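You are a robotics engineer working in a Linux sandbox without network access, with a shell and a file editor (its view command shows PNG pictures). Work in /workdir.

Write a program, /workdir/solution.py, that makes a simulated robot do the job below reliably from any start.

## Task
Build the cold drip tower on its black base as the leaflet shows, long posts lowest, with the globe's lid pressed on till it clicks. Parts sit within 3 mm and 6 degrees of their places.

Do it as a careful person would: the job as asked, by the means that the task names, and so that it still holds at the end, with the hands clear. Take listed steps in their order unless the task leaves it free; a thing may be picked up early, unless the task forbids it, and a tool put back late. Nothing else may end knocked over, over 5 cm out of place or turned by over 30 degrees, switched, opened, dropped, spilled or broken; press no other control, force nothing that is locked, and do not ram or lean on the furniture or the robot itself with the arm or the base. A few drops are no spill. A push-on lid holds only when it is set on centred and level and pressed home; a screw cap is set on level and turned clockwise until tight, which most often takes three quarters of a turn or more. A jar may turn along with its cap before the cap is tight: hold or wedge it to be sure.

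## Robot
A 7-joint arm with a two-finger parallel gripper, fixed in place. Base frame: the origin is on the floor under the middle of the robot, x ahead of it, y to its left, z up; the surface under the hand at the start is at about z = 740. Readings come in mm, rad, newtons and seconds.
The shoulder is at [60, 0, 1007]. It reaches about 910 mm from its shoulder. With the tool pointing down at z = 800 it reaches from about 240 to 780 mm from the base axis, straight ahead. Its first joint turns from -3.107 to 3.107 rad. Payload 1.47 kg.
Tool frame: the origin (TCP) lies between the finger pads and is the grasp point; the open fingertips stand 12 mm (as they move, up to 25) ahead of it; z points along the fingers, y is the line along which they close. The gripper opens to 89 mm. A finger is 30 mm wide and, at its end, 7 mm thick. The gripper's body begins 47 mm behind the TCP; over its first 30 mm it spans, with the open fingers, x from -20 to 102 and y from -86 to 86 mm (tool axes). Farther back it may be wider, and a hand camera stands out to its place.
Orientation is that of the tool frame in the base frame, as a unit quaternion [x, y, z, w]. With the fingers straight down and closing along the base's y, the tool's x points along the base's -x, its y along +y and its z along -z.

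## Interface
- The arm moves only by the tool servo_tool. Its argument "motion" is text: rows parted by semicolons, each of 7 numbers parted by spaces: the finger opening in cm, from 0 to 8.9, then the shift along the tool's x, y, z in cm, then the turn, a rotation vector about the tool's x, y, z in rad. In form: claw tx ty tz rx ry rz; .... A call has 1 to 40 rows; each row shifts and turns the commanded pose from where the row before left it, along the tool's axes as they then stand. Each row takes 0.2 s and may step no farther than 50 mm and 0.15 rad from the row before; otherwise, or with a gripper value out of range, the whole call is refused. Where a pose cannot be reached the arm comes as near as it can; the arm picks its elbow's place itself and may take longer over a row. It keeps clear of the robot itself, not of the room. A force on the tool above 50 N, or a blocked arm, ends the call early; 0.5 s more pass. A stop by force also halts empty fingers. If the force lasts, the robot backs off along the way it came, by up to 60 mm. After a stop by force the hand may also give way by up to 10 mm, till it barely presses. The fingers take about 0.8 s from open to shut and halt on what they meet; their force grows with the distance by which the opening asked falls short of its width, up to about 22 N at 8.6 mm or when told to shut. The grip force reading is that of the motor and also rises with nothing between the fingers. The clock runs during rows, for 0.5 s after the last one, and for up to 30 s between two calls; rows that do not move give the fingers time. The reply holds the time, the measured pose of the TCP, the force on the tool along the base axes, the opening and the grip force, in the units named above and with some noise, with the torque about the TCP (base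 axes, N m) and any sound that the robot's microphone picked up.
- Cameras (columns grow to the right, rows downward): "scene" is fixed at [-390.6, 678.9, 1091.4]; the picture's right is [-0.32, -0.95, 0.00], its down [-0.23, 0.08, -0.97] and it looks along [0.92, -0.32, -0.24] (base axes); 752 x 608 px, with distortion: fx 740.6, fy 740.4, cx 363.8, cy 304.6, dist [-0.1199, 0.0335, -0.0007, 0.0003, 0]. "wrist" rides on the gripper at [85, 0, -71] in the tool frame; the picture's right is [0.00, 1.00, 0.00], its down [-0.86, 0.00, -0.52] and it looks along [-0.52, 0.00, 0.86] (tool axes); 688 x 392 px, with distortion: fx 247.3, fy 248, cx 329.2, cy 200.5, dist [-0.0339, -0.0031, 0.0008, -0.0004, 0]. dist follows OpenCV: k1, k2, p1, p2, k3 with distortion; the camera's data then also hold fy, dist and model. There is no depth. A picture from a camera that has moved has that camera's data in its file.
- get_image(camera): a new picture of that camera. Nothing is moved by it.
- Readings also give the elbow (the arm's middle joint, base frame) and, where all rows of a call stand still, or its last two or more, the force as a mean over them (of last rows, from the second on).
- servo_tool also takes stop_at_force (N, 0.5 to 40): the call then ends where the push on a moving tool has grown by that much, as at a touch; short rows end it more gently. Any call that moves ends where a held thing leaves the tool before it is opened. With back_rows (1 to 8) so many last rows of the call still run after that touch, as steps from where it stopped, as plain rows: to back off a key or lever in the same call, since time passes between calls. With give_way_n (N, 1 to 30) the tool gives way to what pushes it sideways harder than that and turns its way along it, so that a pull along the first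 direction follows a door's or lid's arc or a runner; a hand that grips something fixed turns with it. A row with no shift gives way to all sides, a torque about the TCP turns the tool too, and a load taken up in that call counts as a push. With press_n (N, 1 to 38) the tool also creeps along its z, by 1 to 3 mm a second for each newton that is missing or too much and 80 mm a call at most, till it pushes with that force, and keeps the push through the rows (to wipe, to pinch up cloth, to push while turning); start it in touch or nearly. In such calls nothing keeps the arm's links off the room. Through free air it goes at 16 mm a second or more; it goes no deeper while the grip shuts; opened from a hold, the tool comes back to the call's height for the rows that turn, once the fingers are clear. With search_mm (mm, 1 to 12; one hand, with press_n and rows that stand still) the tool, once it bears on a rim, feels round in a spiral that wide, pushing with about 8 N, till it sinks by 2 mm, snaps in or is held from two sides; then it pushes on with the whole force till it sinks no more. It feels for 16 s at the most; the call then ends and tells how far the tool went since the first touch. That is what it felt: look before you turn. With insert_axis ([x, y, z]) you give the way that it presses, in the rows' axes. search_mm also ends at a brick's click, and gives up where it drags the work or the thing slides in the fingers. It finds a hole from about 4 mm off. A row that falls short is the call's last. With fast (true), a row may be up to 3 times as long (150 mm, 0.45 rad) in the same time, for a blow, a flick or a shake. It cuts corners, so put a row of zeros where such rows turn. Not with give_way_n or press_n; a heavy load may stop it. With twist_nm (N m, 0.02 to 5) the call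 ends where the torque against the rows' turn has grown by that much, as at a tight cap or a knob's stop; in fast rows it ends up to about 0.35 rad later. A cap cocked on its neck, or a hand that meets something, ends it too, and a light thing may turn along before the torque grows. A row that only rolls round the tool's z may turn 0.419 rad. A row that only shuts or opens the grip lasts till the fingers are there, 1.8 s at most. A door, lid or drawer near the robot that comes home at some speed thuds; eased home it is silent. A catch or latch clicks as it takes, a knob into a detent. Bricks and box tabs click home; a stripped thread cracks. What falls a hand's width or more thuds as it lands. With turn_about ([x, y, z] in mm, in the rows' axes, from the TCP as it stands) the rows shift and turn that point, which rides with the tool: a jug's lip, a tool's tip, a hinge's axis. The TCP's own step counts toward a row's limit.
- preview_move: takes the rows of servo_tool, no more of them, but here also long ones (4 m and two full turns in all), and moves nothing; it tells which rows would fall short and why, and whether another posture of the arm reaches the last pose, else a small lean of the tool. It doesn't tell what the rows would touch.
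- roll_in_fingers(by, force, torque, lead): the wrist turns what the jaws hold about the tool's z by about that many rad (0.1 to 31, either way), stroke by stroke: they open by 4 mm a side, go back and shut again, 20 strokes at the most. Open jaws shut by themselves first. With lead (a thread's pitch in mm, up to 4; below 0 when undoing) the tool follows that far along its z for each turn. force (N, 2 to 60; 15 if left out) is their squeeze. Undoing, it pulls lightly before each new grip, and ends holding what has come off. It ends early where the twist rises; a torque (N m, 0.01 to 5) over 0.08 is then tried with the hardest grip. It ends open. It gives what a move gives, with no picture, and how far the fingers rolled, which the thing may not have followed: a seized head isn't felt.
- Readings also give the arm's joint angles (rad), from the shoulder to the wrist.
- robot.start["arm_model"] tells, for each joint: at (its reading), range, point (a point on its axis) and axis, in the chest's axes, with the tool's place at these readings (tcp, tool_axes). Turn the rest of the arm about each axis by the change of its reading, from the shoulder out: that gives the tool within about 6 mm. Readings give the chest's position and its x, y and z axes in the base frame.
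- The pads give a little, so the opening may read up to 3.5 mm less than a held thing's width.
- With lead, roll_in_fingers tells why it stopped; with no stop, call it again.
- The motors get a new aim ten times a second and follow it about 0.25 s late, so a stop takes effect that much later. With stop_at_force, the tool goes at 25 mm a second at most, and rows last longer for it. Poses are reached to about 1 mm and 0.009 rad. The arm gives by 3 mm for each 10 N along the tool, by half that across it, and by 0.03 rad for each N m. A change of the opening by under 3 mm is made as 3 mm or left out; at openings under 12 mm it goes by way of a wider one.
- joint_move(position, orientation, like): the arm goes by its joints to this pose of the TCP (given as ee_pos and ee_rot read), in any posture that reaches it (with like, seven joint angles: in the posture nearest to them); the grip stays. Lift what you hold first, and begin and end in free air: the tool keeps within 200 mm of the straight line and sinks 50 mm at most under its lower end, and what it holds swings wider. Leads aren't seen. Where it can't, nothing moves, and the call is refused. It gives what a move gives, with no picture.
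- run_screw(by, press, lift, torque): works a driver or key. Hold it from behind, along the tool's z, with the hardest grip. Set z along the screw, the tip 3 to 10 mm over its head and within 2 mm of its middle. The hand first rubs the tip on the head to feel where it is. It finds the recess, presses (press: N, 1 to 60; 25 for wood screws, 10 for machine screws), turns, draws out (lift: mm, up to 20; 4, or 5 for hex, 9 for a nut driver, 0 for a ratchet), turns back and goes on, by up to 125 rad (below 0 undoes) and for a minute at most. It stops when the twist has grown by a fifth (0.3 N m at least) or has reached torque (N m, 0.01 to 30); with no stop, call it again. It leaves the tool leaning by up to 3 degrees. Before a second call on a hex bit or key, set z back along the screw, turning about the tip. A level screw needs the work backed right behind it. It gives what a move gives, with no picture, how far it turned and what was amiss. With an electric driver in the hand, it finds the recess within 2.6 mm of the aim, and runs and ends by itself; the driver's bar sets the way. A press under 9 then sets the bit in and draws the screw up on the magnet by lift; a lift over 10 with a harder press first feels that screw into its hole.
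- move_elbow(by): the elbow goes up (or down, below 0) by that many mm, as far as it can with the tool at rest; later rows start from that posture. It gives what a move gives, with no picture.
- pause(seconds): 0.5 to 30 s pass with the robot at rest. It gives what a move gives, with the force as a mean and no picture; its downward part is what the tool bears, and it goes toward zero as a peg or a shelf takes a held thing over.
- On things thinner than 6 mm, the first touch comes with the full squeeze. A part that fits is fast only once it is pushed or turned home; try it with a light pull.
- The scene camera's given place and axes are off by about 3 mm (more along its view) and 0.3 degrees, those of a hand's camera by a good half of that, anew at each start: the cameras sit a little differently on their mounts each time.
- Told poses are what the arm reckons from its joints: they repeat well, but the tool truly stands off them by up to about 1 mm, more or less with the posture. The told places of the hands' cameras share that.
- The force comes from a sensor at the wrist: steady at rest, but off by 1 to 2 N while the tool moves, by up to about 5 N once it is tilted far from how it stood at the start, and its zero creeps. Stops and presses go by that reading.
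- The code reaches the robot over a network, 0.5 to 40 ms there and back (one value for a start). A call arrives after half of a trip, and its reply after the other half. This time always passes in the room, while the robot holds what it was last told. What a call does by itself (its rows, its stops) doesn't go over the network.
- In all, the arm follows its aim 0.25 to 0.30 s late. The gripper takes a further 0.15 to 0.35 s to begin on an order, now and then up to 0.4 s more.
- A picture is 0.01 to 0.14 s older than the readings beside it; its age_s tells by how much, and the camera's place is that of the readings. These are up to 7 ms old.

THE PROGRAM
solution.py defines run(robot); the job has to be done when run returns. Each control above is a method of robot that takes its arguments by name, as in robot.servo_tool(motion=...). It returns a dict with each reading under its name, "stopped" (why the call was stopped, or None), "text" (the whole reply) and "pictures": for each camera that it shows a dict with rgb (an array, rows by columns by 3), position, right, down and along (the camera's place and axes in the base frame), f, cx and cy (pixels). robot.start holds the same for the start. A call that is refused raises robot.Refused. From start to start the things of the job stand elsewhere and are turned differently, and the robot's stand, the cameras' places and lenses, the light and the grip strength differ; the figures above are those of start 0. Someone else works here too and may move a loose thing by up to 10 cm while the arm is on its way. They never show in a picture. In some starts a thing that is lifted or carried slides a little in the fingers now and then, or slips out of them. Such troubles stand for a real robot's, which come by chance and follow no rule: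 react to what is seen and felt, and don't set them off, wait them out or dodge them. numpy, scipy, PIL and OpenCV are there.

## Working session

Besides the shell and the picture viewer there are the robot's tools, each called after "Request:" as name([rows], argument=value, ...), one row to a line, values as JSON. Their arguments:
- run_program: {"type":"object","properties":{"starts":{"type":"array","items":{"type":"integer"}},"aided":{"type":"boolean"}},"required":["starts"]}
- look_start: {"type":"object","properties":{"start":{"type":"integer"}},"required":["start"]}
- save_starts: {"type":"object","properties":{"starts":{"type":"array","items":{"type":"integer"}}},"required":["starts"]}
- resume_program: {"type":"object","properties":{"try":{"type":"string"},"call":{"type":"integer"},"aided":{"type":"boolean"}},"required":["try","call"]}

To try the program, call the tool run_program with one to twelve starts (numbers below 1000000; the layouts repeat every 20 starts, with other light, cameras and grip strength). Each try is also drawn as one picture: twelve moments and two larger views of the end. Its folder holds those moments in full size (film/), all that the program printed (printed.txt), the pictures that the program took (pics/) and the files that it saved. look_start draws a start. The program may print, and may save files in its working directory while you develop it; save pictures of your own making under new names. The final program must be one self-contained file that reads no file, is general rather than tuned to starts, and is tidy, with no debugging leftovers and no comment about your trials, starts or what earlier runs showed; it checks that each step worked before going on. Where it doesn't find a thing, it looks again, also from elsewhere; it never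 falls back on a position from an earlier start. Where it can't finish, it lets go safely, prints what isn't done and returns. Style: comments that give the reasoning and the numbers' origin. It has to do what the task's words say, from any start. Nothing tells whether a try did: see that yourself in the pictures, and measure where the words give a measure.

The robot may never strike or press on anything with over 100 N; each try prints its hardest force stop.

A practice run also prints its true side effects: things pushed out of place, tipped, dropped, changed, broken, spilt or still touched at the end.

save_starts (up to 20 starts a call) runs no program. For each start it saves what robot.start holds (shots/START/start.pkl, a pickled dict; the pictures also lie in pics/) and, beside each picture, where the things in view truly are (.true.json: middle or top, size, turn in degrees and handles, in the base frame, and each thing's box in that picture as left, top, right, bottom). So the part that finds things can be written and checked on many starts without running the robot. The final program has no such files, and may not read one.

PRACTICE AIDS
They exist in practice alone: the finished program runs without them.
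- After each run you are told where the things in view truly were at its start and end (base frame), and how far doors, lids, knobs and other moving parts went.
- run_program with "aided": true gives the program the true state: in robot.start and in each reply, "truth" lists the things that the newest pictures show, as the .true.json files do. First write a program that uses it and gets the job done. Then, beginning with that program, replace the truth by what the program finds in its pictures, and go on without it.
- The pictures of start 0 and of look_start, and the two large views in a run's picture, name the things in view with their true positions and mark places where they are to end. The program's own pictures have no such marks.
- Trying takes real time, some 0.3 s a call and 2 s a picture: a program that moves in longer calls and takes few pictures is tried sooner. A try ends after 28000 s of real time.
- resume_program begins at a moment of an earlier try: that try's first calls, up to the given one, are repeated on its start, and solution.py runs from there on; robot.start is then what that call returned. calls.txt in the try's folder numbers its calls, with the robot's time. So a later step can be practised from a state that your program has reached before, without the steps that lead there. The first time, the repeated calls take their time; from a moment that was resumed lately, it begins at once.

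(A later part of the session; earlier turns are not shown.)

```bash
cd /workdir && cat src/20_see.py
```

```text
# ------------------------------------------------------------------------------------------- pictures

class Camera:
    """What all pictures of one camera share: how it truly sits on its mount, and its view of the bench wood."""

    def __init__(self):
        self.offset = np.zeros(6)   # shift and turn from the told place, in the camera's own axes
        self.wood = None

    def wood_colour(self, logs):
        """The log colour of the bench wood. The tint holds for a whole run, the brightness does not."""
        logs = logs[::3, ::3].reshape(-1, 3)
        tint = np.c_[logs[:, 0] - logs[:, 1], logs[:, 1] - logs[:, 2]]
        middle, spread = ((0.19, 0.55), (0.16, 0.32)) if self.wood is None else (-np.diff(self.wood), (0.04, 0.07))
        wood = logs[(np.abs(tint - middle) < spread).all(1) & (logs[:, 1] > np.log(70))]
        if len(wood) < 0.05 * len(logs):
            return np.log([170.0, 145.0, 98.0]) if self.wood is None else self.wood
        colour = np.median(wood, 0)
        return colour if self.wood is None else self.wood + np.mean(colour - self.wood)


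class View:
    """One picture, with its colours taken relative to the bench wood so that the light drops out."""

    def __init__(self, picture, camera, hand=None):
        self.camera = camera
        self.told_place = np.array(picture['position'], float)
        self.told_axes = Rotation.from_matrix(np.array([picture['right'], picture['down'], picture['along']]).T).as_matrix()
        self.focal = np.array([picture['f'], picture.get('fy', picture['f'])])
        self.centre = np.array([picture['cx'], picture['cy']])
        self.dist = np.array(picture.get('dist', [0] * 5), float)
        self.size = np.array(picture['rgb'].shape[1::-1])
        self.offset = None

        rgb = cv2.GaussianBlur(picture['rgb'].astype(np.float32), (0, 0), 0.7) + 4
        self.wood = camera.wood_colour(np.log(rgb))
        rgb /= np.exp(self.wood).astype(np.float32)
        # Edges are sought in mixes that are linear in the colour, so that blur does not shift them. Each mix
        # is scaled by about twice what the wood's own grain gives: redness, warmth, lightness.
        self.mixes = rgb @ np.array([[1 / 0.03, -1.35 / 0.03, 0.35 / 0.03], [0, 1 / 0.08, -1 / 0.08],
                                     [0.33 / 0.15] * 3], np.float32).T
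        # In log colours grey lies at a warmth of -0.31 from the wood, and redness is 0 for both of them.
        logs = np.log(rgb)
        light, warm = logs[..., 1], logs[..., 1] - logs[..., 2]
        red = logs[..., 0] - logs[..., 1] - 0.35 * warm
        grey = ramp(warm, -0.1, -0.2) * ramp(np.abs(red), 0.08, 0.04)
        stuffs = {'glass': ramp(red, -0.02, -0.06) * ramp(warm, 0.2, 0.1) * ramp(light, -1.1, -0.8),
                  'walnut': ramp(red, 0.04, 0.1) * ramp(red, 0.34, 0.26) * ramp(light, -0.05, -0.25),
                  'copper': ramp(red, 0.16, 0.3),
                  'brass': ramp(warm, 0.18, 0.36) * ramp(red, 0.16, 0.08),
                  'steel': grey * ramp(light, -0.75, -0.55),
                  'black': grey * ramp(light, -0.35, -0.55),
                  'wood': ramp(np.abs(red), 0.06, 0.035) * ramp(np.abs(warm), 0.17, 0.1) * ramp(light, -0.9, -0.6)}
        self.stuffs = {name: (255 * share).astype(np.uint8) for name, share in stuffs.items()}
        self.open = np.full(light.shape, 255, np.uint8)   # where the hand is not in the way
        if hand is not None:
            self.mask_hand(*hand)

    def mask_hand(self, tcp, tool, opening):
        for corners in hand_blocks(opening)[:10]:
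            pixels, ahead = self.project(tcp + block_skin(corners, 8) @ tool.T, margin=-300)
            if ahead.sum() > 2:
                cv2.fillConvexPoly(self.open, cv2.convexHull(pixels[ahead].astype(np.int32)), 0)
        self.open = cv2.erode(self.open, np.ones((9, 9), np.uint8))

    def centre_on_fingers(self, tcp, tool, opening):
        """Shifts the camera sideways so that the fingers lie evenly about the tool's middle. What they hold is
        then seen where it is reckoned to be, and its seat is measured against that."""
        across = np.arange(-60, 60.1, 0.25)
        points = np.stack(np.broadcast_arrays(15.0, across, fingertip(opening) - np.arange(3, 36, 2)[:, None]), -1)
        light = np.log(np.maximum(sample(self.mixes, self.project(tcp + points @ tool.T)[0])[..., 2], 0.1))
        slopes = np.diff(light, axis=1) * (np.abs(np.abs(across[1:]) - opening / 2 - 7) < 11)
        # An edge and its mirror image have opposite slopes, so folding them shows twice the middle's offset.
        folded = signal.fftconvolve(slopes, slopes, axes=1).sum(0)
        near = folded[len(folded) // 2 - 16:len(folded) // 2 + 17]
        self.camera.offset = self.camera.offset - [(np.argmin(near) - 16) * 0.25 / 2, 0, 0, 0, 0, 0]

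    def pose(self):
        """The camera's place and axes with its mount's error taken out."""
        if self.offset is not self.camera.offset:
            self.offset = self.camera.offset
            self.corrected = (self.told_place + self.told_axes @ self.offset[:3], self.told_axes @ turn(self.offset[3:]))
        return self.corrected

    def project(self, points, margin=2):
        """The pixels of points, and which of them fall in the picture."""
        place, axes = self.pose()
        local = ((points - place) @ axes).astype(np.float32)
        depth = np.maximum(local[..., 2], 1e-3)
        x, y = np.clip(local[..., 0] / depth, -3, 3), np.clip(local[..., 1] / depth, -3, 3)
        k1, k2, p1, p2, k3 = self.dist.tolist()
        r2 = x * x + y * y
        gain = 1 + r2 * (k1 + r2 * (k2 + r2 * k3))
        u = (x * gain + 2 * p1 * x * y + p2 * (r2 + 2 * x * x)) * float(self.focal[0]) + float(self.centre[0])
        v = (y * gain + p1 * (r2 + 2 * y * y) + 2 * p2 * x * y) * float(self.focal[1]) + float(self.centre[1])
        # Far off the axis the lens model folds back into the picture, hence the bound on r2.
        seen = (r2 < 4) & (u > margin) & (v > margin) & (u < self.size[0] - 1 - margin) & (v < self.size[1] - 1 - margin)
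        return np.stack([u, v], -1), seen

    def shows(self, points):
        """Which of the points are in the picture and not behind the hand."""
        pixels, seen = self.project(points)
        return seen & (sample(self.open, pixels) > 200)

    def silhouette(self, thing, from_height=0):
        """Where in the picture a turned thing is, as a mask of zeros and ones."""
        mask = np.zeros(self.open.shape, np.uint8)
        cut = thing.shape.cut[thing.shape.cut[:, 1] >= from_height]
        rings = cut[:, None, :1] * level(np.linspace(0, 2 * np.pi, 24, endpoint=False)) + cut[:, None, 1:] * UP
        pixels, seen = self.project(thing.place(rings), margin=-300)
        pixels = (pixels * 8).astype(np.int32)
        for i in np.flatnonzero(seen[:-1].all(1) & seen[1:].all(1)):
            cv2.fillConvexPoly(mask, cv2.convexHull(pixels[i:i + 2].reshape(-1, 2)), 1, shift=3)
        if cut[0, 0] > 10 and seen.all():   # what shows through a plate's hole
            ends = [cv2.fillConvexPoly(np.zeros_like(mask), pixels[i], 1, shift=3) for i in (0, -2)]
            mask[(ends[0] & ends[1]) > 0] = 0
        return mask

    def telling(self, stuff):
        """How much each pixel says on whether this stuff is there: glass shows its tint only before wood,
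        and other stuffs lose theirs behind glass."""
        if stuff == 'glass':
            return cv2.min(cv2.add(self.stuffs['glass'], self.stuffs['wood']), self.open)
        return cv2.min(255 - self.stuffs['glass'] // 2, self.open)


def sample(layer, pixels):
    """Bilinear samples of a picture at an array of pixels of any shape."""
    flat = pixels.reshape(-1, 2)
    padded = np.zeros(((len(flat) // 1024 + 1) * 1024, 2), np.float32)
    padded[:len(flat)] = flat
    values = cv2.remap(layer, padded.reshape(-1, 1024, 2), None, cv2.INTER_LINEAR, borderMode=cv2.BORDER_REPLICATE)
    return values.reshape((-1,) + layer.shape[2:])[:len(flat)].reshape(pixels.shape[:-1] + layer.shape[2:])


# ----------------------------------------------------------------------------------- fitting outlines

def cut_outline(cut, eye, step):
    """Edge points of one turned piece as seen from eye, in its own axes: the points, the edge's direction,
    the way out of the solid, and whether the edge is a border against the background or only a crease."""
    runs = np.diff(cut, axis=0)
    normals = unit(runs[:, ::-1] * [1, -1])
    away, bearing = max(np.hypot(eye[0], eye[1]), 1e-6), np.arctan2(eye[1], eye[0])
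    found = []
    for (radius, height), before, after in zip(cut[1:-1], normals[:-1], normals[1:]):
        bend = before[0] * after[1] - before[1] * after[0]
        if radius == 0 or bend <= 0:
            continue
        out = level(np.linspace(0, 2 * np.pi, max(10, int(2 * np.pi * radius / step)), endpoint=False))
        facing = [n[0] * (out @ eye - radius) + n[1] * (eye[2] - height) > 0 for n in (before, after)]
        border = facing[0] != facing[1]
        keep = border | (facing[0] & facing[1] & (bend > 0.9))
        both = before + after
        found.append((radius * out[keep] + height * UP, np.cross(UP, out[keep]), both[0] * out[keep] + both[1] * UP, border[keep]))
    for start, run, normal in zip(cut, runs, normals):
        if normal[0] < 0.05:
            continue
        cosine = (start[0] - normal[1] * (eye[2] - start[1]) / normal[0]) / away
        count = int(np.linalg.norm(run) / step)
        if abs(cosine) < 1 and count:
            radii, heights = (start + (np.arange(count)[:, None] + 0.5) / count * run).T
            for out in level(bearing + np.array([1, -1]) * np.arccos(cosine)):
                found.append((np.outer(radii, out) + np.outer(heights, UP), np.tile(run[0] * out + run[1] * UP, (count, 1)),
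                              np.tile(normal[0] * out + normal[1] * UP, (count, 1)), np.ones(count, bool)))
    return [np.concatenate(column) for column in zip(*found)] if found else None


def hidden(points, eye, things):
    """Which of the points lie behind one of the things."""
    lengths = np.linalg.norm(eye - points, axis=1)
    ways = (eye - points) / lengths[:, None]
    blocked = np.zeros(len(points), bool)
    for thing in things:
        nearest = np.einsum('ij,ij->i', thing.middle - points, ways)
        inside = thing.span ** 2 - np.sum((thing.middle - points) ** 2, 1) + nearest ** 2
        rays = np.flatnonzero((inside > 0) & (nearest > -thing.span) & ~blocked)
        if len(rays):
            chord = np.sqrt(inside[rays])
            along = np.linspace(np.maximum(nearest[rays] - chord, 1), np.clip(nearest[rays] + chord, 1, lengths[rays]), 40, axis=1)
            blocked[rays] = thing.distance(points[rays, None] + along[..., None] * ways[rays, None]).min(1) < -0.3
    return blocked


class Edges:
    """For one thing in one view: the points of its outline, and the picture's edges across each of them."""

    def __init__(self, thing, view, others, reach):
        eye = view.pose()[0]
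        scale = np.linalg.norm(thing.middle - eye) / view.focal[0]
        blockers = [thing] + [other for other in others if other is not thing and other.shape.stuff != 'glass']
        parts = []
        for cut, stuff, place in thing.shape.pieces:
            found = cut_outline(cut, (eye - thing.foot) @ thing.axes - place, max(3.5 * scale, 2.0))
            if found is not None:
                parts.append(self.search(thing, view, stuff, thing.place(found[0] + place), found[1] @ thing.axes.T,
                                         found[2] @ thing.axes.T, found[3], blockers, reach))
        self.points, self.across, self.pixel, self.offsets, self.strengths = (np.concatenate(c) for c in zip(*parts))

    @staticmethod
    def search(thing, view, stuff, points, along, outward, border, blockers, reach):
        eye, axes = view.pose()
        sight = points - eye
        across = unit(np.cross(along, sight))
        across *= np.sign(np.einsum('ij,ij->i', across, outward))[:, None]
        keep = view.shows(points)
        keep[keep] = ~hidden(points[keep] + 0.6 * (across + unit(outward))[keep], eye, blockers)
        points, across, sight, border = points[keep], across[keep], sight[keep], border[keep]
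        # Half-pixel steps across the edge, each the mean of three samples along it.
        pixel = (sight @ axes[:, 2]) / view.focal[0]
        steps = np.arange(-2 * reach - 5, 2 * reach + 6) / 2
        lines = points[:, None] + steps[:, None] * (pixel[:, None] * across)[:, None]
        beside = (pixel[:, None] * unit(np.cross(sight, across)))[:, None]
        pixels = view.project(np.stack([lines - 1.2 * beside, lines, lines + 1.2 * beside]))[0]
        mixes = sample(view.mixes, pixels).mean(0)
        change = mixes[:, 4:] - mixes[:, :-4]
        if stuff == 'glass':
            # Glass makes whatever lies behind it greener, so only a rise in redness outward counts in full.
            change[..., 0] *= np.where(border[:, None] & (change[..., 0] < 0), 0.3, 1.3)
        slope = np.linalg.norm(change, axis=-1)[:, 2:-2]
        before, here, after = slope[:, :-2], slope[:, 1:-1], slope[:, 2:]
        peak = (here > before) & (here >= after) & (sample(view.open, pixels[1])[:, 5:-5] > 200)
        offsets = steps[5:-5] + 0.25 * peak * (before - after) / np.minimum(before - 2 * here + after, -1e-6)
        strengths = peak * here ** 3 / (here ** 3 + 1.0)
        if stuff is not None:
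            # An edge counts for more where the part's own colour ends at it.
            share = sample(view.stuffs[stuff], pixels).mean(0) / 255
            ends = np.clip(0.45 + 0.55 * (share[:, :-10] - share[:, 10:]) + 0.2 * share[:, :-10], 0.1, 1)
            strengths *= np.where(border[:, None], ends, 0.3)
        else:
            strengths *= 0.6
        return points, across, pixel, offsets, strengths

    def rates(self, pivot):
        """How many pixels each point moves across its edge for a shift, and for a turn about the pivot."""
        return np.c_[self.across, np.cross(self.points - pivot, self.across)] / self.pixel[:, None]

    def pull(self, moved, window):
        """Each point's miss to the edges within about a window of it, and how sure that is."""
        miss = self.offsets - moved[:, None]
        weights = self.strengths * np.exp(-0.5 * (miss / window) ** 2)
        total = weights.sum(1)
        return (weights * miss).sum(1) / (total + 1e-9), np.minimum(total, 1)


def freedom(sideways=0.0, upward=0.0, tilt=0.0, yaw=0.0):
    """The motions that a fit may make, as columns scaled by how far off each is likely to be."""
    spreads = np.array([sideways, sideways, upward, tilt, tilt, yaw])
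    return np.diag(spreads)[:, spreads > 0]


def fit(jobs, views, others, reaches=(8, 4, 3), mount=None):
    """Moves each (thing, freedom) of jobs so that its outline falls on the edges in the views. With mount,
    a freedom too, the views' camera is corrected as well. Gives each thing's share of outline on an edge."""
    sizes = [free.shape[1] for _, free in jobs] + [0 if mount is None else mount.shape[1]]
    slots = np.split(np.arange(sum(sizes)), np.cumsum(sizes)[:-1])
    total = np.zeros(sum(sizes))
    for reach in reaches:
        terms = []
        for index, (thing, free) in enumerate(jobs):
            for view in views:
                if not view.project(thing.middle, margin=-40)[1]:
                    continue
                edges = Edges(thing, view, others, reach)
                rates = np.zeros((len(edges.points), len(total)))
                rates[:, slots[index]] = edges.rates(thing.middle) @ free
                if mount is not None:
                    eye, axes = view.pose()
                    rates[:, slots[-1]] = -edges.rates(eye) @ np.kron(np.eye(2), axes) @ mount
                terms.append((index, edges, rates))
        step = np.zeros(len(total))
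        for window in np.geomspace(reach / 2, 0.8, 6):
            # Neighbouring points err together, so each counts as if it were good to 2 pixels only.
            normal, right = 4 * np.eye(len(total)), -4 * (total + step)
            for _, edges, rates in terms:
                miss, sure = edges.pull(rates @ step, window)
                normal += (rates.T * sure) @ rates
                right += (rates.T * sure) @ miss
            step += np.linalg.solve(normal, right)
        total += step
        for (thing, free), slot in zip(jobs, slots):
            thing.shift(free @ step[slot])
        if mount is not None:
            views[0].camera.offset = views[0].camera.offset + mount @ step[slots[-1]]
    support = np.zeros((len(jobs), 2))
    for index, edges, rates in terms:
        support[index] += edges.pull(rates @ step, 1.0)[1].sum(), len(rates)
    return support[:, 0] / np.maximum(support[:, 1], 20)
```

```bash
cd /workdir && cat src/30_find.py
```

```text
# ------------------------------------------------------------------------------------- finding things

CELL = 4.0   # of the maps of the bench

# How each kind can come to rest, as (tilt in degrees, height of its lowest point over the bench). Posts stand
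# on a 10 mm board, the rod 6 mm up in its stand, and glass may sit in the rack, on a plate or lean on something.
RESTS = {
    'base': [(0, 0)], 'plate': [(0, 0)],
    'long post': [(0, 10)], 'short post': [(0, 10)], 'rod': [(0, 6)],
    'lid': [(0, 0)], 'spreader': [(0, 0)], 'disc': [(0, 0)],
    'carafe': [(0, 0), (90, 0)],
    'cylinder': [(0, 0), (0, 6), (25, 0), (70, 0)],
    'globe': [(0, 0), (0, 13), (25, 0), (59, 0)],
}


def vote(views, stuff, points):
    """The share of the views that show this stuff at each point."""
    yes, asked = np.zeros(points.shape[:-1]), np.full(points.shape[:-1], 0.1 * len(views))
    for view in views:
        pixels, seen = view.project(points)
        weight = seen * (sample(view.telling(stuff), pixels) / 255)
        yes += np.minimum(sample(view.stuffs[stuff], pixels) / 255, weight)
        asked += weight
    return yes / asked


def bench_map(centre, half):
    """A square grid of points on the bench."""
    steps = np.arange(-half, half + CELL / 2, CELL)
    x, y = np.meshgrid(centre[0] + steps, centre[1] + steps, indexing='ij')
    return np.stack([x, y, np.full_like(x, BENCH)], -1)


def peaks(score, apart, least, most):
    """The cells of a map's highest separate peaks."""
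    tops = np.argwhere((score == ndimage.maximum_filter(score, 2 * int(apart / CELL) + 1)) & (score > least))
    return [tuple(cell) for cell in sorted(tops, key=lambda cell: -score[tuple(cell)])[:most]]


def round_mean(layer, radius):
    size = 2 * int(radius / CELL) + 1
    disc = cv2.getStructuringElement(cv2.MORPH_ELLIPSE, (size, size)).astype(float)
    return cv2.filter2D(layer, -1, disc / disc.sum(), borderType=cv2.BORDER_CONSTANT)


def likeness(thing, views, others):
    """From 0 to 1, how well the thing's silhouette and the patch of its colour cover each other."""
    both, either = 0.0, 100.0
    for view in views:
        if not view.project(thing.middle)[1]:
            continue
        eye = view.pose()[0]
        away = np.linalg.norm(thing.heart - eye)
        own = view.silhouette(thing, thing.shape.bare)
        rim = cv2.dilate(own, np.ones((3, 3), np.uint8), iterations=int(7 * view.focal[0] / away) + 1)
        x, y, w, h = cv2.boundingRect(rim)
        box = np.s_[y:y + h, x:x + w]
        weight = view.telling(thing.shape.stuff)[box] / 255.0 * rim[box]
        for other in others:
            if other is thing or other.shape.stuff == 'wood':
                continue
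            apart = np.linalg.norm(np.cross(unit(thing.middle - eye), other.middle - eye))
            if apart < other.span + thing.span * np.linalg.norm(other.middle - eye) / away:
                covered = view.silhouette(other, other.shape.bare)[box] > 0
                if np.linalg.norm(other.middle - eye) < away and other.shape.stuff != 'glass':
                    weight[covered] = 0
                elif other.shape.stuff == thing.shape.stuff:
                    weight[covered & (own[box] == 0)] = 0
        colour = np.minimum(view.stuffs[thing.shape.stuff][box] / 255.0, weight)
        both += (colour * own[box]).sum()
        either += np.where(own[box], weight, colour).sum()
    return both / either


def presence(thing, views, others):
    """From 0 to 1, how well both the edges and the colours in the views speak for a thing just where it is."""
    sure = [edges.pull(np.zeros(len(edges.points)), 1.2)[1] for edges in (Edges(thing, view, others, 2) for view in views)]
    return float(np.sqrt(sum(map(np.sum, sure)) / max(sum(map(len, sure)), 20) * likeness(thing, views, others)))


def overlaps(thing, other):
    """Whether two things would fill much of the same room."""
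    if np.linalg.norm(thing.middle - other.middle) > thing.span + other.span:
        return False
    return other.distance(thing.place(thing.shape.skin(8))).min() < -7 or flat_gap(thing.middle, other.middle) < 12 > abs(
        thing.middle[2] - other.middle[2])


def find_yaw(thing, views):
    """Turns a base or plate so that its three pins or holes fall where the ring through them changes colour."""
    angles = np.radians(np.arange(0, 360, 2))
    ring = thing.foot + 56 * level(angles) + (24 if thing.kind == 'base' else 12) * UP
    change = np.zeros(len(angles))
    for view in views:
        seen = view.shows(ring)
        if seen.sum() > 40:
            mixes = sample(view.mixes, view.project(ring)[0])
            around = ndimage.median_filter(mixes, (15, 1), mode='wrap')
            change += seen * np.minimum(np.linalg.norm(mixes - around, axis=1), 3)
    thing.axes = turn_z(angles[np.argmax(ndimage.uniform_filter1d(change.reshape(3, -1).sum(0), 3, mode='wrap'))])


def settle(thing, views, others, reaches=(8, 4, 3)):
    """Fits a thing that rests somewhere, and gives the share of its outline that lies on edges."""
    if thing.shape.stuff == 'glass':
        support = fit([(thing, freedom(5, 3, 0.15))], views, others, reaches)[0]
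        if thing.tilt > 0.1:   # glass on its 8 mm spout falls over before it leans this far
            return support
        thing.shift(np.r_[0, 0, 0, turn_between(thing.axis, UP)])
        rest = min((BENCH + lift for tilt, lift in RESTS[thing.kind] if not tilt), key=lambda z: abs(z - thing.foot[2]))
        known = abs(rest - thing.foot[2]) < 5
        thing.foot[2] = rest if known else thing.foot[2]
        return fit([(thing, freedom(3, 0 if known else 2))], views, others, (4, 3))[0]
    if thing.tilt > 0.1:
        return fit([(thing, freedom(5, 2, 0.05, 0.2))], views, others, reaches)[0]
    return fit([(thing, freedom(5, 0, 0, 0.05 * (len(thing.shape.pieces) > 1)))], views, others, reaches)[0]


def candidates(kind, views, grid, allowed, others, most):
    """Fitted poses of this kind, each with a score, at so many of the spots that show its colour."""
    shape = SHAPES[kind]
    marks = shape.skin(shape.radius / 2.5)
    marks = marks[marks[:, 2] >= shape.bare]
    heart = marks.mean(0)
    marks = (marks[::len(marks) // 70 + 1] - heart) * 0.93
    poses = []   # for each rest: the axes that it can have, and the height of the heart
    for tilt, lift in RESTS[kind]:
        axes = turn(np.radians(tilt) * level(np.linspace(0, 2 * np.pi, 16 if tilt else 1, endpoint=False)))
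        poses.append((axes, BENCH + lift - ((shape.skin(5) - heart) @ axes[0].T)[:, 2].min()))
    score = np.zeros(allowed.shape)
    for height in {round(height / 10) * 10 for _, height in poses}:
        layer = np.zeros(allowed.shape)
        layer[allowed] = vote(views, shape.stuff, grid[allowed] + (height - BENCH) * UP)
        for other in others:
            if other.shape.stuff == shape.stuff:
                layer[other.distance(grid + (height - BENCH) * UP) < 4] = 0
        score = np.maximum(score, round_mean(layer, shape.radius))
    nudges = (bench_map([0, 0], 12) - BENCH * UP).reshape(-1, 3)
    found = []
    for cell in peaks(score * allowed, max(shape.radius, 20), 0.15, most):
        trials = []
        for axes, height in poses:
            hearts = grid[cell] + (height - BENCH) * UP + nudges[::1 if len(axes) == 1 else 2]
            shares = vote(views, shape.stuff, hearts[:, None, None] + marks @ axes.transpose(0, 2, 1)).mean(-1)
            best = shares.max(0)
            bearings = np.flatnonzero((best >= np.roll(best, 1)) & (best >= np.roll(best, -1)))
            for j in bearings[np.argsort(-best[bearings])][:2]:
                trials.append((best[j], Thing(kind, hearts[np.argmax(shares[:, j])] - axes[j] @ heart, axes[j])))
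        for share, thing in trials:
            if share > max(0.2, max(share for share, _ in trials) - 0.12):
                if len(shape.pieces) > 1:
                    settle(thing, views, others, (8,))
                    find_yaw(thing, views)
                thing.score = np.sqrt(settle(thing, views, others) * likeness(thing, views, others))
                found.append(thing)
    return found


# Kinds that could be taken for one another are sought together. Large parts come before the small ones of the
# same colour, and glass, which is the faintest, comes last.
GROUPS = [['base'], ['plate'], ['long post', 'short post'], ['rod'], ['lid'], ['spreader'], ['disc'],
          ['carafe', 'cylinder', 'globe']]


def find_parts(wanted, views, grid, allowed, known, least=0.3):
    """Finds the wanted kinds, each as often as it is listed, clear of the known things."""
    found = []
    for group in GROUPS:
        missing = [kind for kind in wanted if kind in group]
        pool = []
        for kind in dict.fromkeys(missing):
            pool += candidates(kind, views, grid, allowed, known + found, 2 * len(missing) + 1)
        for thing in sorted(pool, key=lambda thing: -thing.score):
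            if thing.score > least and thing.kind in missing and not any(
                    overlaps(thing, other) for other in known + found if other.shape.stuff != 'wood'):
                missing.remove(thing.kind)
                found.append(thing)
    return found


def best_match(template, angles, allowed):
    """The score, cell and angle at which a template fits best. template(u, v, angle) gives pairs of a map and
    its weights, for offsets u along and v across the angle."""
    offsets = bench_map([0, 0], 260) - BENCH * UP
    best = (-np.inf, None, None)
    for angle in angles:
        pairs = template(offsets @ level(angle), offsets @ level(angle + np.pi / 2), angle)
        score = sum(cv2.filter2D(layer.astype(np.float32), -1, weights.astype(np.float32), borderType=cv2.BORDER_CONSTANT)
                    for layer, weights in pairs)
        cell = np.unravel_index(np.argmax(np.where(allowed, score, -np.inf)), score.shape)
        best = max(best, (score[cell], cell, angle), key=lambda match: match[0])
    return best


def find_bench(views, grid):
    """The cells of the map that are on the bench: all that its largest patch of wood encloses."""
    wood = ndimage.binary_opening(round_mean(vote(views, 'wood', grid), 10) > 0.55, iterations=3)
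    labels, count = ndimage.label(wood)
    if not count:
        return wood
    cells = np.argwhere(labels == 1 + np.argmax(np.bincount(labels.ravel())[1:]))
    return cv2.fillConvexPoly(np.zeros(wood.shape, np.uint8), cv2.convexHull(cells[:, ::-1].astype(np.int32)), 1) > 0


def find_leaflets(views, grid, bench):
    """Leaflets stand on a straight foot with white behind it and wood before it, and lean back by 30 degrees."""
    wood = vote(views, 'wood', grid)
    white = ndimage.grey_closing(vote(views, 'steel', grid), 9) * (1 - wood)
    leaflets = []

    def template(u, v, _):
        along = np.abs(u) < 210
        behind, before = along & (v > 0) & (v < 50), along & (v < 0) & (v > -30)
        ends = (np.abs(np.abs(u) - 230) < 20) & (v > 0) & (v < 50)
        return [(white, (behind * 1.0 - before - ends) / behind.sum()), (wood, -1.0 * behind / behind.sum())]

    allowed = ndimage.binary_erosion(bench, iterations=8)   # the grey floor behind the bench's edge looks much the same
    for _ in range(2):
        score, cell, angle = best_match(template, np.radians(np.arange(0, 360, 5)), allowed)
        if score < 0.3:
            break
        score, cell, angle = best_match(template, angle + np.radians(np.arange(-3, 4)), allowed)
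        leaflets.append(Thing('leaflet', grid[cell], turn_z(angle) @ turn([-np.radians(28), 0, 0])))
        allowed &= np.linalg.norm(grid - grid[cell], axis=-1) > 400
    return leaflets


def find_rack(views, grid, allowed):
    """The rack is wood on wood, so it is known by the edges of its top and of its two holes."""
    top = grid + SHAPES['rack'].height * UP
    slopes, count = np.zeros((2,) + allowed.shape), np.zeros(allowed.shape)
    for view in views:
        pixels, seen = view.project(top)
        seen = ndimage.binary_erosion(seen & (sample(view.open, pixels) > 200))
        light = sample(view.mixes, pixels)[..., 2]
        slopes += seen * np.tanh(np.array(np.gradient(light)) / 0.6)
        count += seen
    slopes /= count + 1

    def template(u, v, angle):
        # The top is lighter than the shadow round it and in its holes.
        holes = np.hypot(np.abs(u) - 45, v) - 23
        lit = ramp(np.minimum(np.minimum(95 - np.abs(u), 42.5 - np.abs(v)), holes), -3, 3)
        weights = np.array(np.gradient(lit)) * np.where(holes < 10, 2, 1)
        return zip(slopes, weights / np.abs(weights).sum())

    score, cell, angle = best_match(template, np.radians(np.arange(0, 180, 5)), allowed)
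    score, cell, angle = best_match(template, angle + np.radians(np.arange(-3, 4)), allowed)
    return [Thing('rack', grid[cell], turn_z(angle))] if score > 0.2 else []
```

```bash
cd /workdir && cat src/40_plan.py
```

```text
# ------------------------------------------------------------------------------------------- planning

DOWN = np.diag([1.0, -1.0, -1.0])   # the tool pointing down with its camera on the +x side
CAMERA_PLACE = np.array([85.0, 0.0, -71.0])                                      # in tool axes, from the task
CAMERA_AXES = np.array([[0, 1, 0], [-0.857, 0, -0.515], [-0.515, 0, 0.857]]).T   # right, down, along


def to_polar(tcp, tool):
    """A pose as seen from the shoulder's axis: distance, bearing, height, the tool's lean (about the outward
    and the sideways direction; below 0 about the latter points it outward) and its twist (0: camera outward)."""
    bearing = np.arctan2(tcp[1], tcp[0] - SHOULDER[0])
    local = turn_z(-bearing) @ tool @ DOWN
    lean = turn_between(UP, local[:, 2])
    twist = turn(-lean) @ local
    return np.array([flat_gap(tcp, SHOULDER), bearing, tcp[2], lean[0], lean[1], np.arctan2(twist[1, 0], twist[0, 0])])


def from_polar(polar):
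    polar = np.asarray(polar, float)
    tcp = SHOULDER * [1, 1, 0] + polar[..., :1] * level(polar[..., 1]) + polar[..., 2:3] * UP
    return tcp, turn_z(polar[..., 1]) @ turn(polar[..., 3:6] * [1, 1, 0]) @ turn_z(polar[..., 5]) @ DOWN


def dot(a, b):
    return np.sum(a * b, -1, keepdims=True)


def posture(tcp, tool):
    """How the arm stands at each pose with its elbow up: elbow, wrist, flange, and a strain that is 0 in
    comfort and 1 at a limit. The lengths are those of the arm's model: upper arm 297.7, forearm 351.2 with its
    axis 12.75 degrees off the line to the wrist, then 76 across and 247 along the tool."""
    along = tool[..., 2]
    flange = tcp - 247 * along
    outward = unit(np.cross(along, np.cross(UP, flange - SHOULDER)))
    across = outward
    for _ in range(4):
        wrist = flange - 76 * across
        span = np.linalg.norm(wrist - SHOULDER, axis=-1, keepdims=True)
        line = (wrist - SHOULDER) / span
        above = unit(UP - line * line[..., 2:])
        cosine = np.clip((297.7 ** 2 + span ** 2 - 351.2 ** 2) / (2 * 297.7 * span), -1, 1)
        elbow = SHOULDER + 297.7 * (cosine * line + np.sqrt(1 - cosine ** 2) * above)
        forearm = unit(wrist - elbow)
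        forearm = np.cos(0.2225) * forearm + np.sin(0.2225) * np.cross(np.cross(above, line), forearm)
        bend = forearm - along * dot(forearm, along)
        across = unit(bend + 0.05 * outward)
    roll = np.arctan2(dot(np.cross(across, tool[..., 0]), along), dot(across, tool[..., 0]))
    strains = [ramp(span, 590, 640), ramp(span, 265, 195),                    # stretched out, folded up
               ramp(np.linalg.norm(bend, axis=-1, keepdims=True), 0.45, 0.16),   # the wrist straight, where it flips
               ramp(dot(forearm, along), -0.3, -0.75),                        # the wrist bent back on the forearm
               ramp(dot(across, outward), 0.2, -0.5),                         # the forearm rolled over
               ramp(np.abs(roll), 1.7, 2.65)]                                 # the last joint ends at 3.05
    return elbow, wrist, flange, np.max(strains, 0)[..., 0]


HAND_POINTS = {}


def hand_points(opening):
    """Points on the hand, and how far the hand may stand out between them and past its rough model."""
    opening = round(2 * opening) / 2
    if opening not in HAND_POINTS:
        blocks = hand_blocks(opening)
        fine = [index < 8 and index % 4 < 2 for index in range(len(blocks))]
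        skins = [block_skin(corners, 5 if near else 10) for corners, near in zip(blocks, fine)]
        HAND_POINTS[opening] = np.concatenate(skins), np.repeat(np.where(fine, 0.0, 2.5), [len(skin) for skin in skins])
    return HAND_POINTS[opening]


def room(points, slack, things, bench=True):
    """For each row of points, the least distance to the things and to the bench, less the points' slack."""
    least = (points[..., 2] - BENCH - slack).min(-1) if bench else np.full(points.shape[:-2], 99.0)
    low, high = points.min(-2), points.max(-2)
    for thing in things:
        gap = np.linalg.norm(np.maximum(np.maximum(low - thing.middle, thing.middle - high), 0), axis=-1)
        near = gap < thing.span + 40 + np.max(slack)
        if near.any():
            least[near] = np.minimum(least[near], (thing.distance(points[near]) - slack).min(-1))
    return least


def hand_room(tcp, tool, opening, things, bench=True):
    points, slack = hand_points(opening)
    return room(tcp[:, None] + points @ tool.transpose(0, 2, 1), slack, things, bench)


def arm_room(tcp, tool, things):
    """The same for the forearm and wrist, taken as 110 and 92 mm thick; the elbow strays a little from the top."""
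    elbow, wrist, flange, _ = posture(tcp, tool)
    spine = np.concatenate([np.linspace(elbow, wrist, 14, axis=1), np.linspace(wrist, flange, 4, axis=1),
                            np.linspace(flange, tcp - 170 * tool[..., 2], 4, axis=1)], 1)
    return room(spine, np.r_[np.full(14, 55.0), np.full(8, 46.0)], things)


# How each kind is held: the height on it where the pads' middle goes, its width there, how far the fingertips
# reach past that, and how far it is lifted and lowered in a straight line to clear its seat.
HOLDS = {
    'carafe': (65, 43.6, 8, 25), 'long post': (80, 18, 12, 25), 'short post': (56, 18, 12, 25),
    'plate': (6.5, 53.7, 5, 35), 'cylinder': (62, 53.7, 10, 40), 'disc': (31, 11.7, 4.5, 55),
    'spreader': (11.5, 55.8, 4.5, 20), 'globe': (87, 47.3, 8, 35), 'lid': (12.5, 51.7, 5.5, 20), 'rod': (90, 18, 5.5, 92),
}
BACK_OFF = 55.0   # the hand comes and goes along its own axis over this distance


class Stance:
    """A pose of the hand on a thing, the opening that it comes and goes with, and how awkward that is."""

    def __init__(self, tcp, tool, opening, cost):
        self.tcp, self.tool, self.opening, self.cost = tcp, tool, opening, cost


def grasp_on(thing, pitch, spin=0.0):
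    """The hand's pose, in the thing's own axes, that pinches it across its axis, pitched about the line between
    the pads and spun about that axis."""
    height, width, bite, _ = HOLDS[thing.kind]
    tool = turn_z(spin) @ turn([0, -pitch, 0]) @ DOWN
    # A plate is too wide for the hand, so one finger goes into its hole. The flat pad meets the hole's wall
    # with its corners, 17 mm from the middle, and the other pad meets the rim at 71.
    pinch = height * UP + (44 * level(spin + np.pi / 2) if thing.kind == 'plate' else 0)
    # Pitched fingers take the thing nearer their lower corner, which keeps that corner off what lies beneath.
    tcp = pinch - tool @ [-8 * np.sin(pitch), 0, fingertip(width) - bite]
    if thing.tilt > 1 and width < 20:
        # A slim thing that lies on the bench is taken with the other corner, which stays 2 mm over the bench.
        under = np.sign(tool[0, 2]) * np.array([1.0, 0, 0])
        corners = tcp + np.array([[-15, 0, fingertip(width)], [15, 0, fingertip(width)]]) @ tool.T
        tcp = tcp - under * max((corners @ under).max() - (width / 2 - 2), 0)
    return tcp, tool


def best_stance(thing, grasp, others, placing=False):
    """The best way for the hand to stand on a thing with this grasp, or None. The grasp may be spun freely about
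    the thing's axis, but on a plate only by thirds, since its holes have to meet the posts."""
    _, width, _, rise = HOLDS[thing.kind]
    spins = np.radians(np.arange(0, 360, 120 if thing.kind == 'plate' else 10))
    if thing.tilt > 0.1 and thing.kind != 'plate':   # one of the spins has the pads side by side and level
        spins += np.arctan2(thing.axes[2, 1], thing.axes[2, 0])
    spun = thing.axes @ turn_z(spins)
    tcp, tool = thing.foot + spun @ grasp[0], spun @ grasp[1]
    strain = np.max([posture(place, tool)[3] for place in (tcp, tcp - BACK_OFF * tool[..., 2], tcp + rise * UP)], 0)
    keep = (strain < 1) & (hand_room(tcp, tool, width, []) > (-3 if placing else 0.8))
    if not keep.any():
        return None
    tcp, tool, strain = tcp[keep], tool[keep], strain[keep]
    back, above = tcp - BACK_OFF * tool[..., 2], tcp + rise * UP
    twist = np.array([to_polar(*pose)[5] for pose in zip(tcp, tool)])
    links = np.minimum(arm_room(tcp, tool, others), arm_room(back, tool, others))
    cost = (3 * strain ** 2 + 0.15 * twist ** 2 + 1.5 * np.arccos(np.clip(-tool[:, 2, 2], -1, 1)) ** 2
            + np.where(links > 0, 4 * ramp(links, 30, 0) ** 2, np.inf))
    shut = np.minimum(hand_room(tcp, tool, width, others, bench=False), hand_room(above, tool, width, others))
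    # Inside the cylinder the fingers, whose model is a little stout, have room for 2.5 mm a side and no more.
    inside = placing and thing.kind == 'disc' and thing.foot[2] > BENCH + 50
    best = None
    for gap in (2.5,) if inside else (2.5, 6.0) if placing else (4.0, 7.0, 10.0):
        opening = min(width + 2 * gap, 88)
        clear = np.min([shut] + [hand_room(tcp + share * (back - tcp), tool, opening, others, bench=False)
                                 for share in (0, 0.25, 0.5, 1)], 0)
        total = cost + np.where(clear > (-2 if inside else 0.5), 3 * ramp(clear, 8, -2) ** 2, np.inf) + 1.0 / gap
        i = np.argmin(total)
        if np.isfinite(total[i]) and (best is None or total[i] < best.cost):
            best = Stance(tcp[i], tool[i], opening, total[i])
    return best


def plan_move(thing, goal, here, there):
    """The stance for picking a thing up from among the things here that serves best also at its goal among the
    things there, or None."""
    best, least = None, np.inf
    for degrees in sorted(range(-96, 97, 8), key=abs):
        pitch = np.radians(degrees)
        if 2.5 * pitch ** 2 + 1.5 * max(abs(pitch) - thing.tilt, 0) ** 2 > least:   # the leans alone cost this much
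            break
        # On a plate the pad at the rim keeps away from the small holes, where the posts' pins come through.
        for spin in np.radians([-55, -42, -30, -18, -5] if thing.kind == 'plate' else [0]):
            grasp = grasp_on(thing, pitch, spin)
            if hand_room(grasp[0][None], grasp[1][None], HOLDS[thing.kind][1] + 2, [Thing(thing.kind, (0, 0, 0))], False) < -0.3:
                continue
            pick = best_stance(thing, grasp, here)
            place = pick and best_stance(goal, grasp, there, placing=True)
            if place and pick.cost + place.cost + pitch ** 2 < least:
                best, least = pick, pick.cost + place.cost + pitch ** 2
    if best:
        best.cost = least
    return best


def lying_on(thing, others):
    """Those of the others that lifting the thing would take along."""
    skin = thing.place(thing.shape.skin(6))
    swept = skin + np.arange(5, HOLDS[thing.kind][3], 5)[:, None, None] * UP
    return [other for other in others if other is not thing and other.distance(swept).min() < -3]


def polar_path(corners):
    """Poses along straight lines in polar terms, a row of the servo apart at most."""
    steps = [corners[0][None]]
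    for a, b in zip(corners[:-1], corners[1:]):
        change = np.abs(b - a)
        length = np.linalg.norm([change[0], change[2], change[1] * max(a[0], b[0])])
        count = int(max(length / 36, (np.linalg.norm(change[3:5]) + change[5] + change[1]) / 0.13)) + 1
        steps.append(np.linspace(a, b, count + 1)[1:])
    return from_polar(np.concatenate(steps))


def plan_path(start, end, opening, load, things, floor):
    """A path between two polar poses: the lowest one from the floor up that is in reach and leaves 25 mm round the
    hand, the arm and the load (points in tool axes), or near its ends about as much as there is at those ends."""

    def raised(polar, height, ease):
        """A pose over this one; where that is out of reach it is drawn in, and its lean is eased."""
        polar = polar.copy()
        polar[2] = max(polar[2], height)
        polar[3:5] *= ease
        while polar[0] > 300 and np.linalg.norm(posture(*from_polar(polar))[1] - SHOULDER) > 625:
            polar[0] -= 10
        return polar

    best, least = None, np.inf
    lowest = max(min(start[2], end[2]), floor)
    for height in [lowest, *np.arange(max(start[2], end[2], floor), 1240, 35)]:
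        for ease in (1.0, 0.4) if np.abs([start[3:5], end[3:5]]).max() > 0.2 else (1.0,):
            tcp, tool = polar_path([start, raised(start, height, 1), raised(start, height, ease),
                                    raised(end, height, ease), raised(end, height, 1), end])
            clear = np.minimum(hand_room(tcp, tool, opening, things), arm_room(tcp, tool, things))
            if len(load):
                clear = np.minimum(clear, room(tcp[:, None] + load @ tool.transpose(0, 2, 1), 0, things))
            wanted = np.minimum(25, np.min([np.maximum(clear[i], 0) - 1 + 0.2 * np.linalg.norm(tcp - tcp[i], axis=1) for i in (0, -1)], 0))
            strain = posture(tcp, tool)[3]
            flaw = np.max(wanted - clear, initial=0) + 15 * (strain[1:-1] >= 1).any()
            if flaw + (height - lowest) / 100 < least:
                best, least = (tcp, tool, float(clear[1:-1].min())), flaw + (height - lowest) / 100
            if flaw == 0:
                return best
    return best


def looking_at(point, eye, twist=0.0):
    """The tool's pose with its camera at eye and the point a little above the picture's middle, where the
    fingers do not cover it. The camera is on the hand's outer side, or so much twisted away from there."""
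    sight = unit(point - eye)
    right = turn_z(twist) @ unit(np.cross(eye - SHOULDER, UP))
    right = unit(right - sight * (right @ sight))
    along = turn(-0.25 * right) @ sight
    tool = Rotation.from_matrix(np.c_[right, np.cross(along, right), along] @ CAMERA_AXES.T).as_matrix()
    return eye - tool @ CAMERA_PLACE, tool


def viewpoints(point, distance, count, opening, things):
    """Poses of the hand that show a point from so many different sides."""
    bearing = np.arctan2(point[1], point[0] - SHOULDER[0])
    sights = unit(np.array([np.tan(slant) * level(bearing + side) + UP for slant in (0.3, 0.6, 0.85)
                            for side in np.radians(np.arange(0, 360, 30))]))
    sights, eyes = np.tile(sights, (3, 1)), np.concatenate([point + scale * distance * sights for scale in (1, 1.25, 1.6)])
    tcp, tool = (np.array(column) for column in zip(*[looking_at(point, eye) for eye in eyes]))
    clear = np.minimum(hand_room(tcp, tool, opening, things), arm_room(tcp, tool, things))
    covered = np.array([hidden(point[None], eye, [thing for thing in things if thing.distance(point) > 10])[0] for eye in eyes])
    strain = posture(tcp, tool)[3]
    # The fingertips stay above the height of the loose parts, as one of those may not be where it was seen.
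    usable = (strain < 0.9) & (clear > 25) & (tcp[:, 2] > BENCH + 145)
    worth = np.where(usable, -0.3 * strain - 0.5 * covered - 0.4 * np.linalg.norm(eyes - point, axis=1) / distance, -np.inf)
    chosen = []
    while len(chosen) < count and np.isfinite(worth).any():
        apart = np.min([np.linalg.norm(sights - sights[i], axis=1) for i in chosen], 0) if chosen else 1 - sights[:, 2]
        chosen.append(np.argmax(worth + np.minimum(apart, 0.9)))
        worth[chosen[-1]] = -np.inf
    return [(tcp[i], tool[i]) for i in chosen]
```

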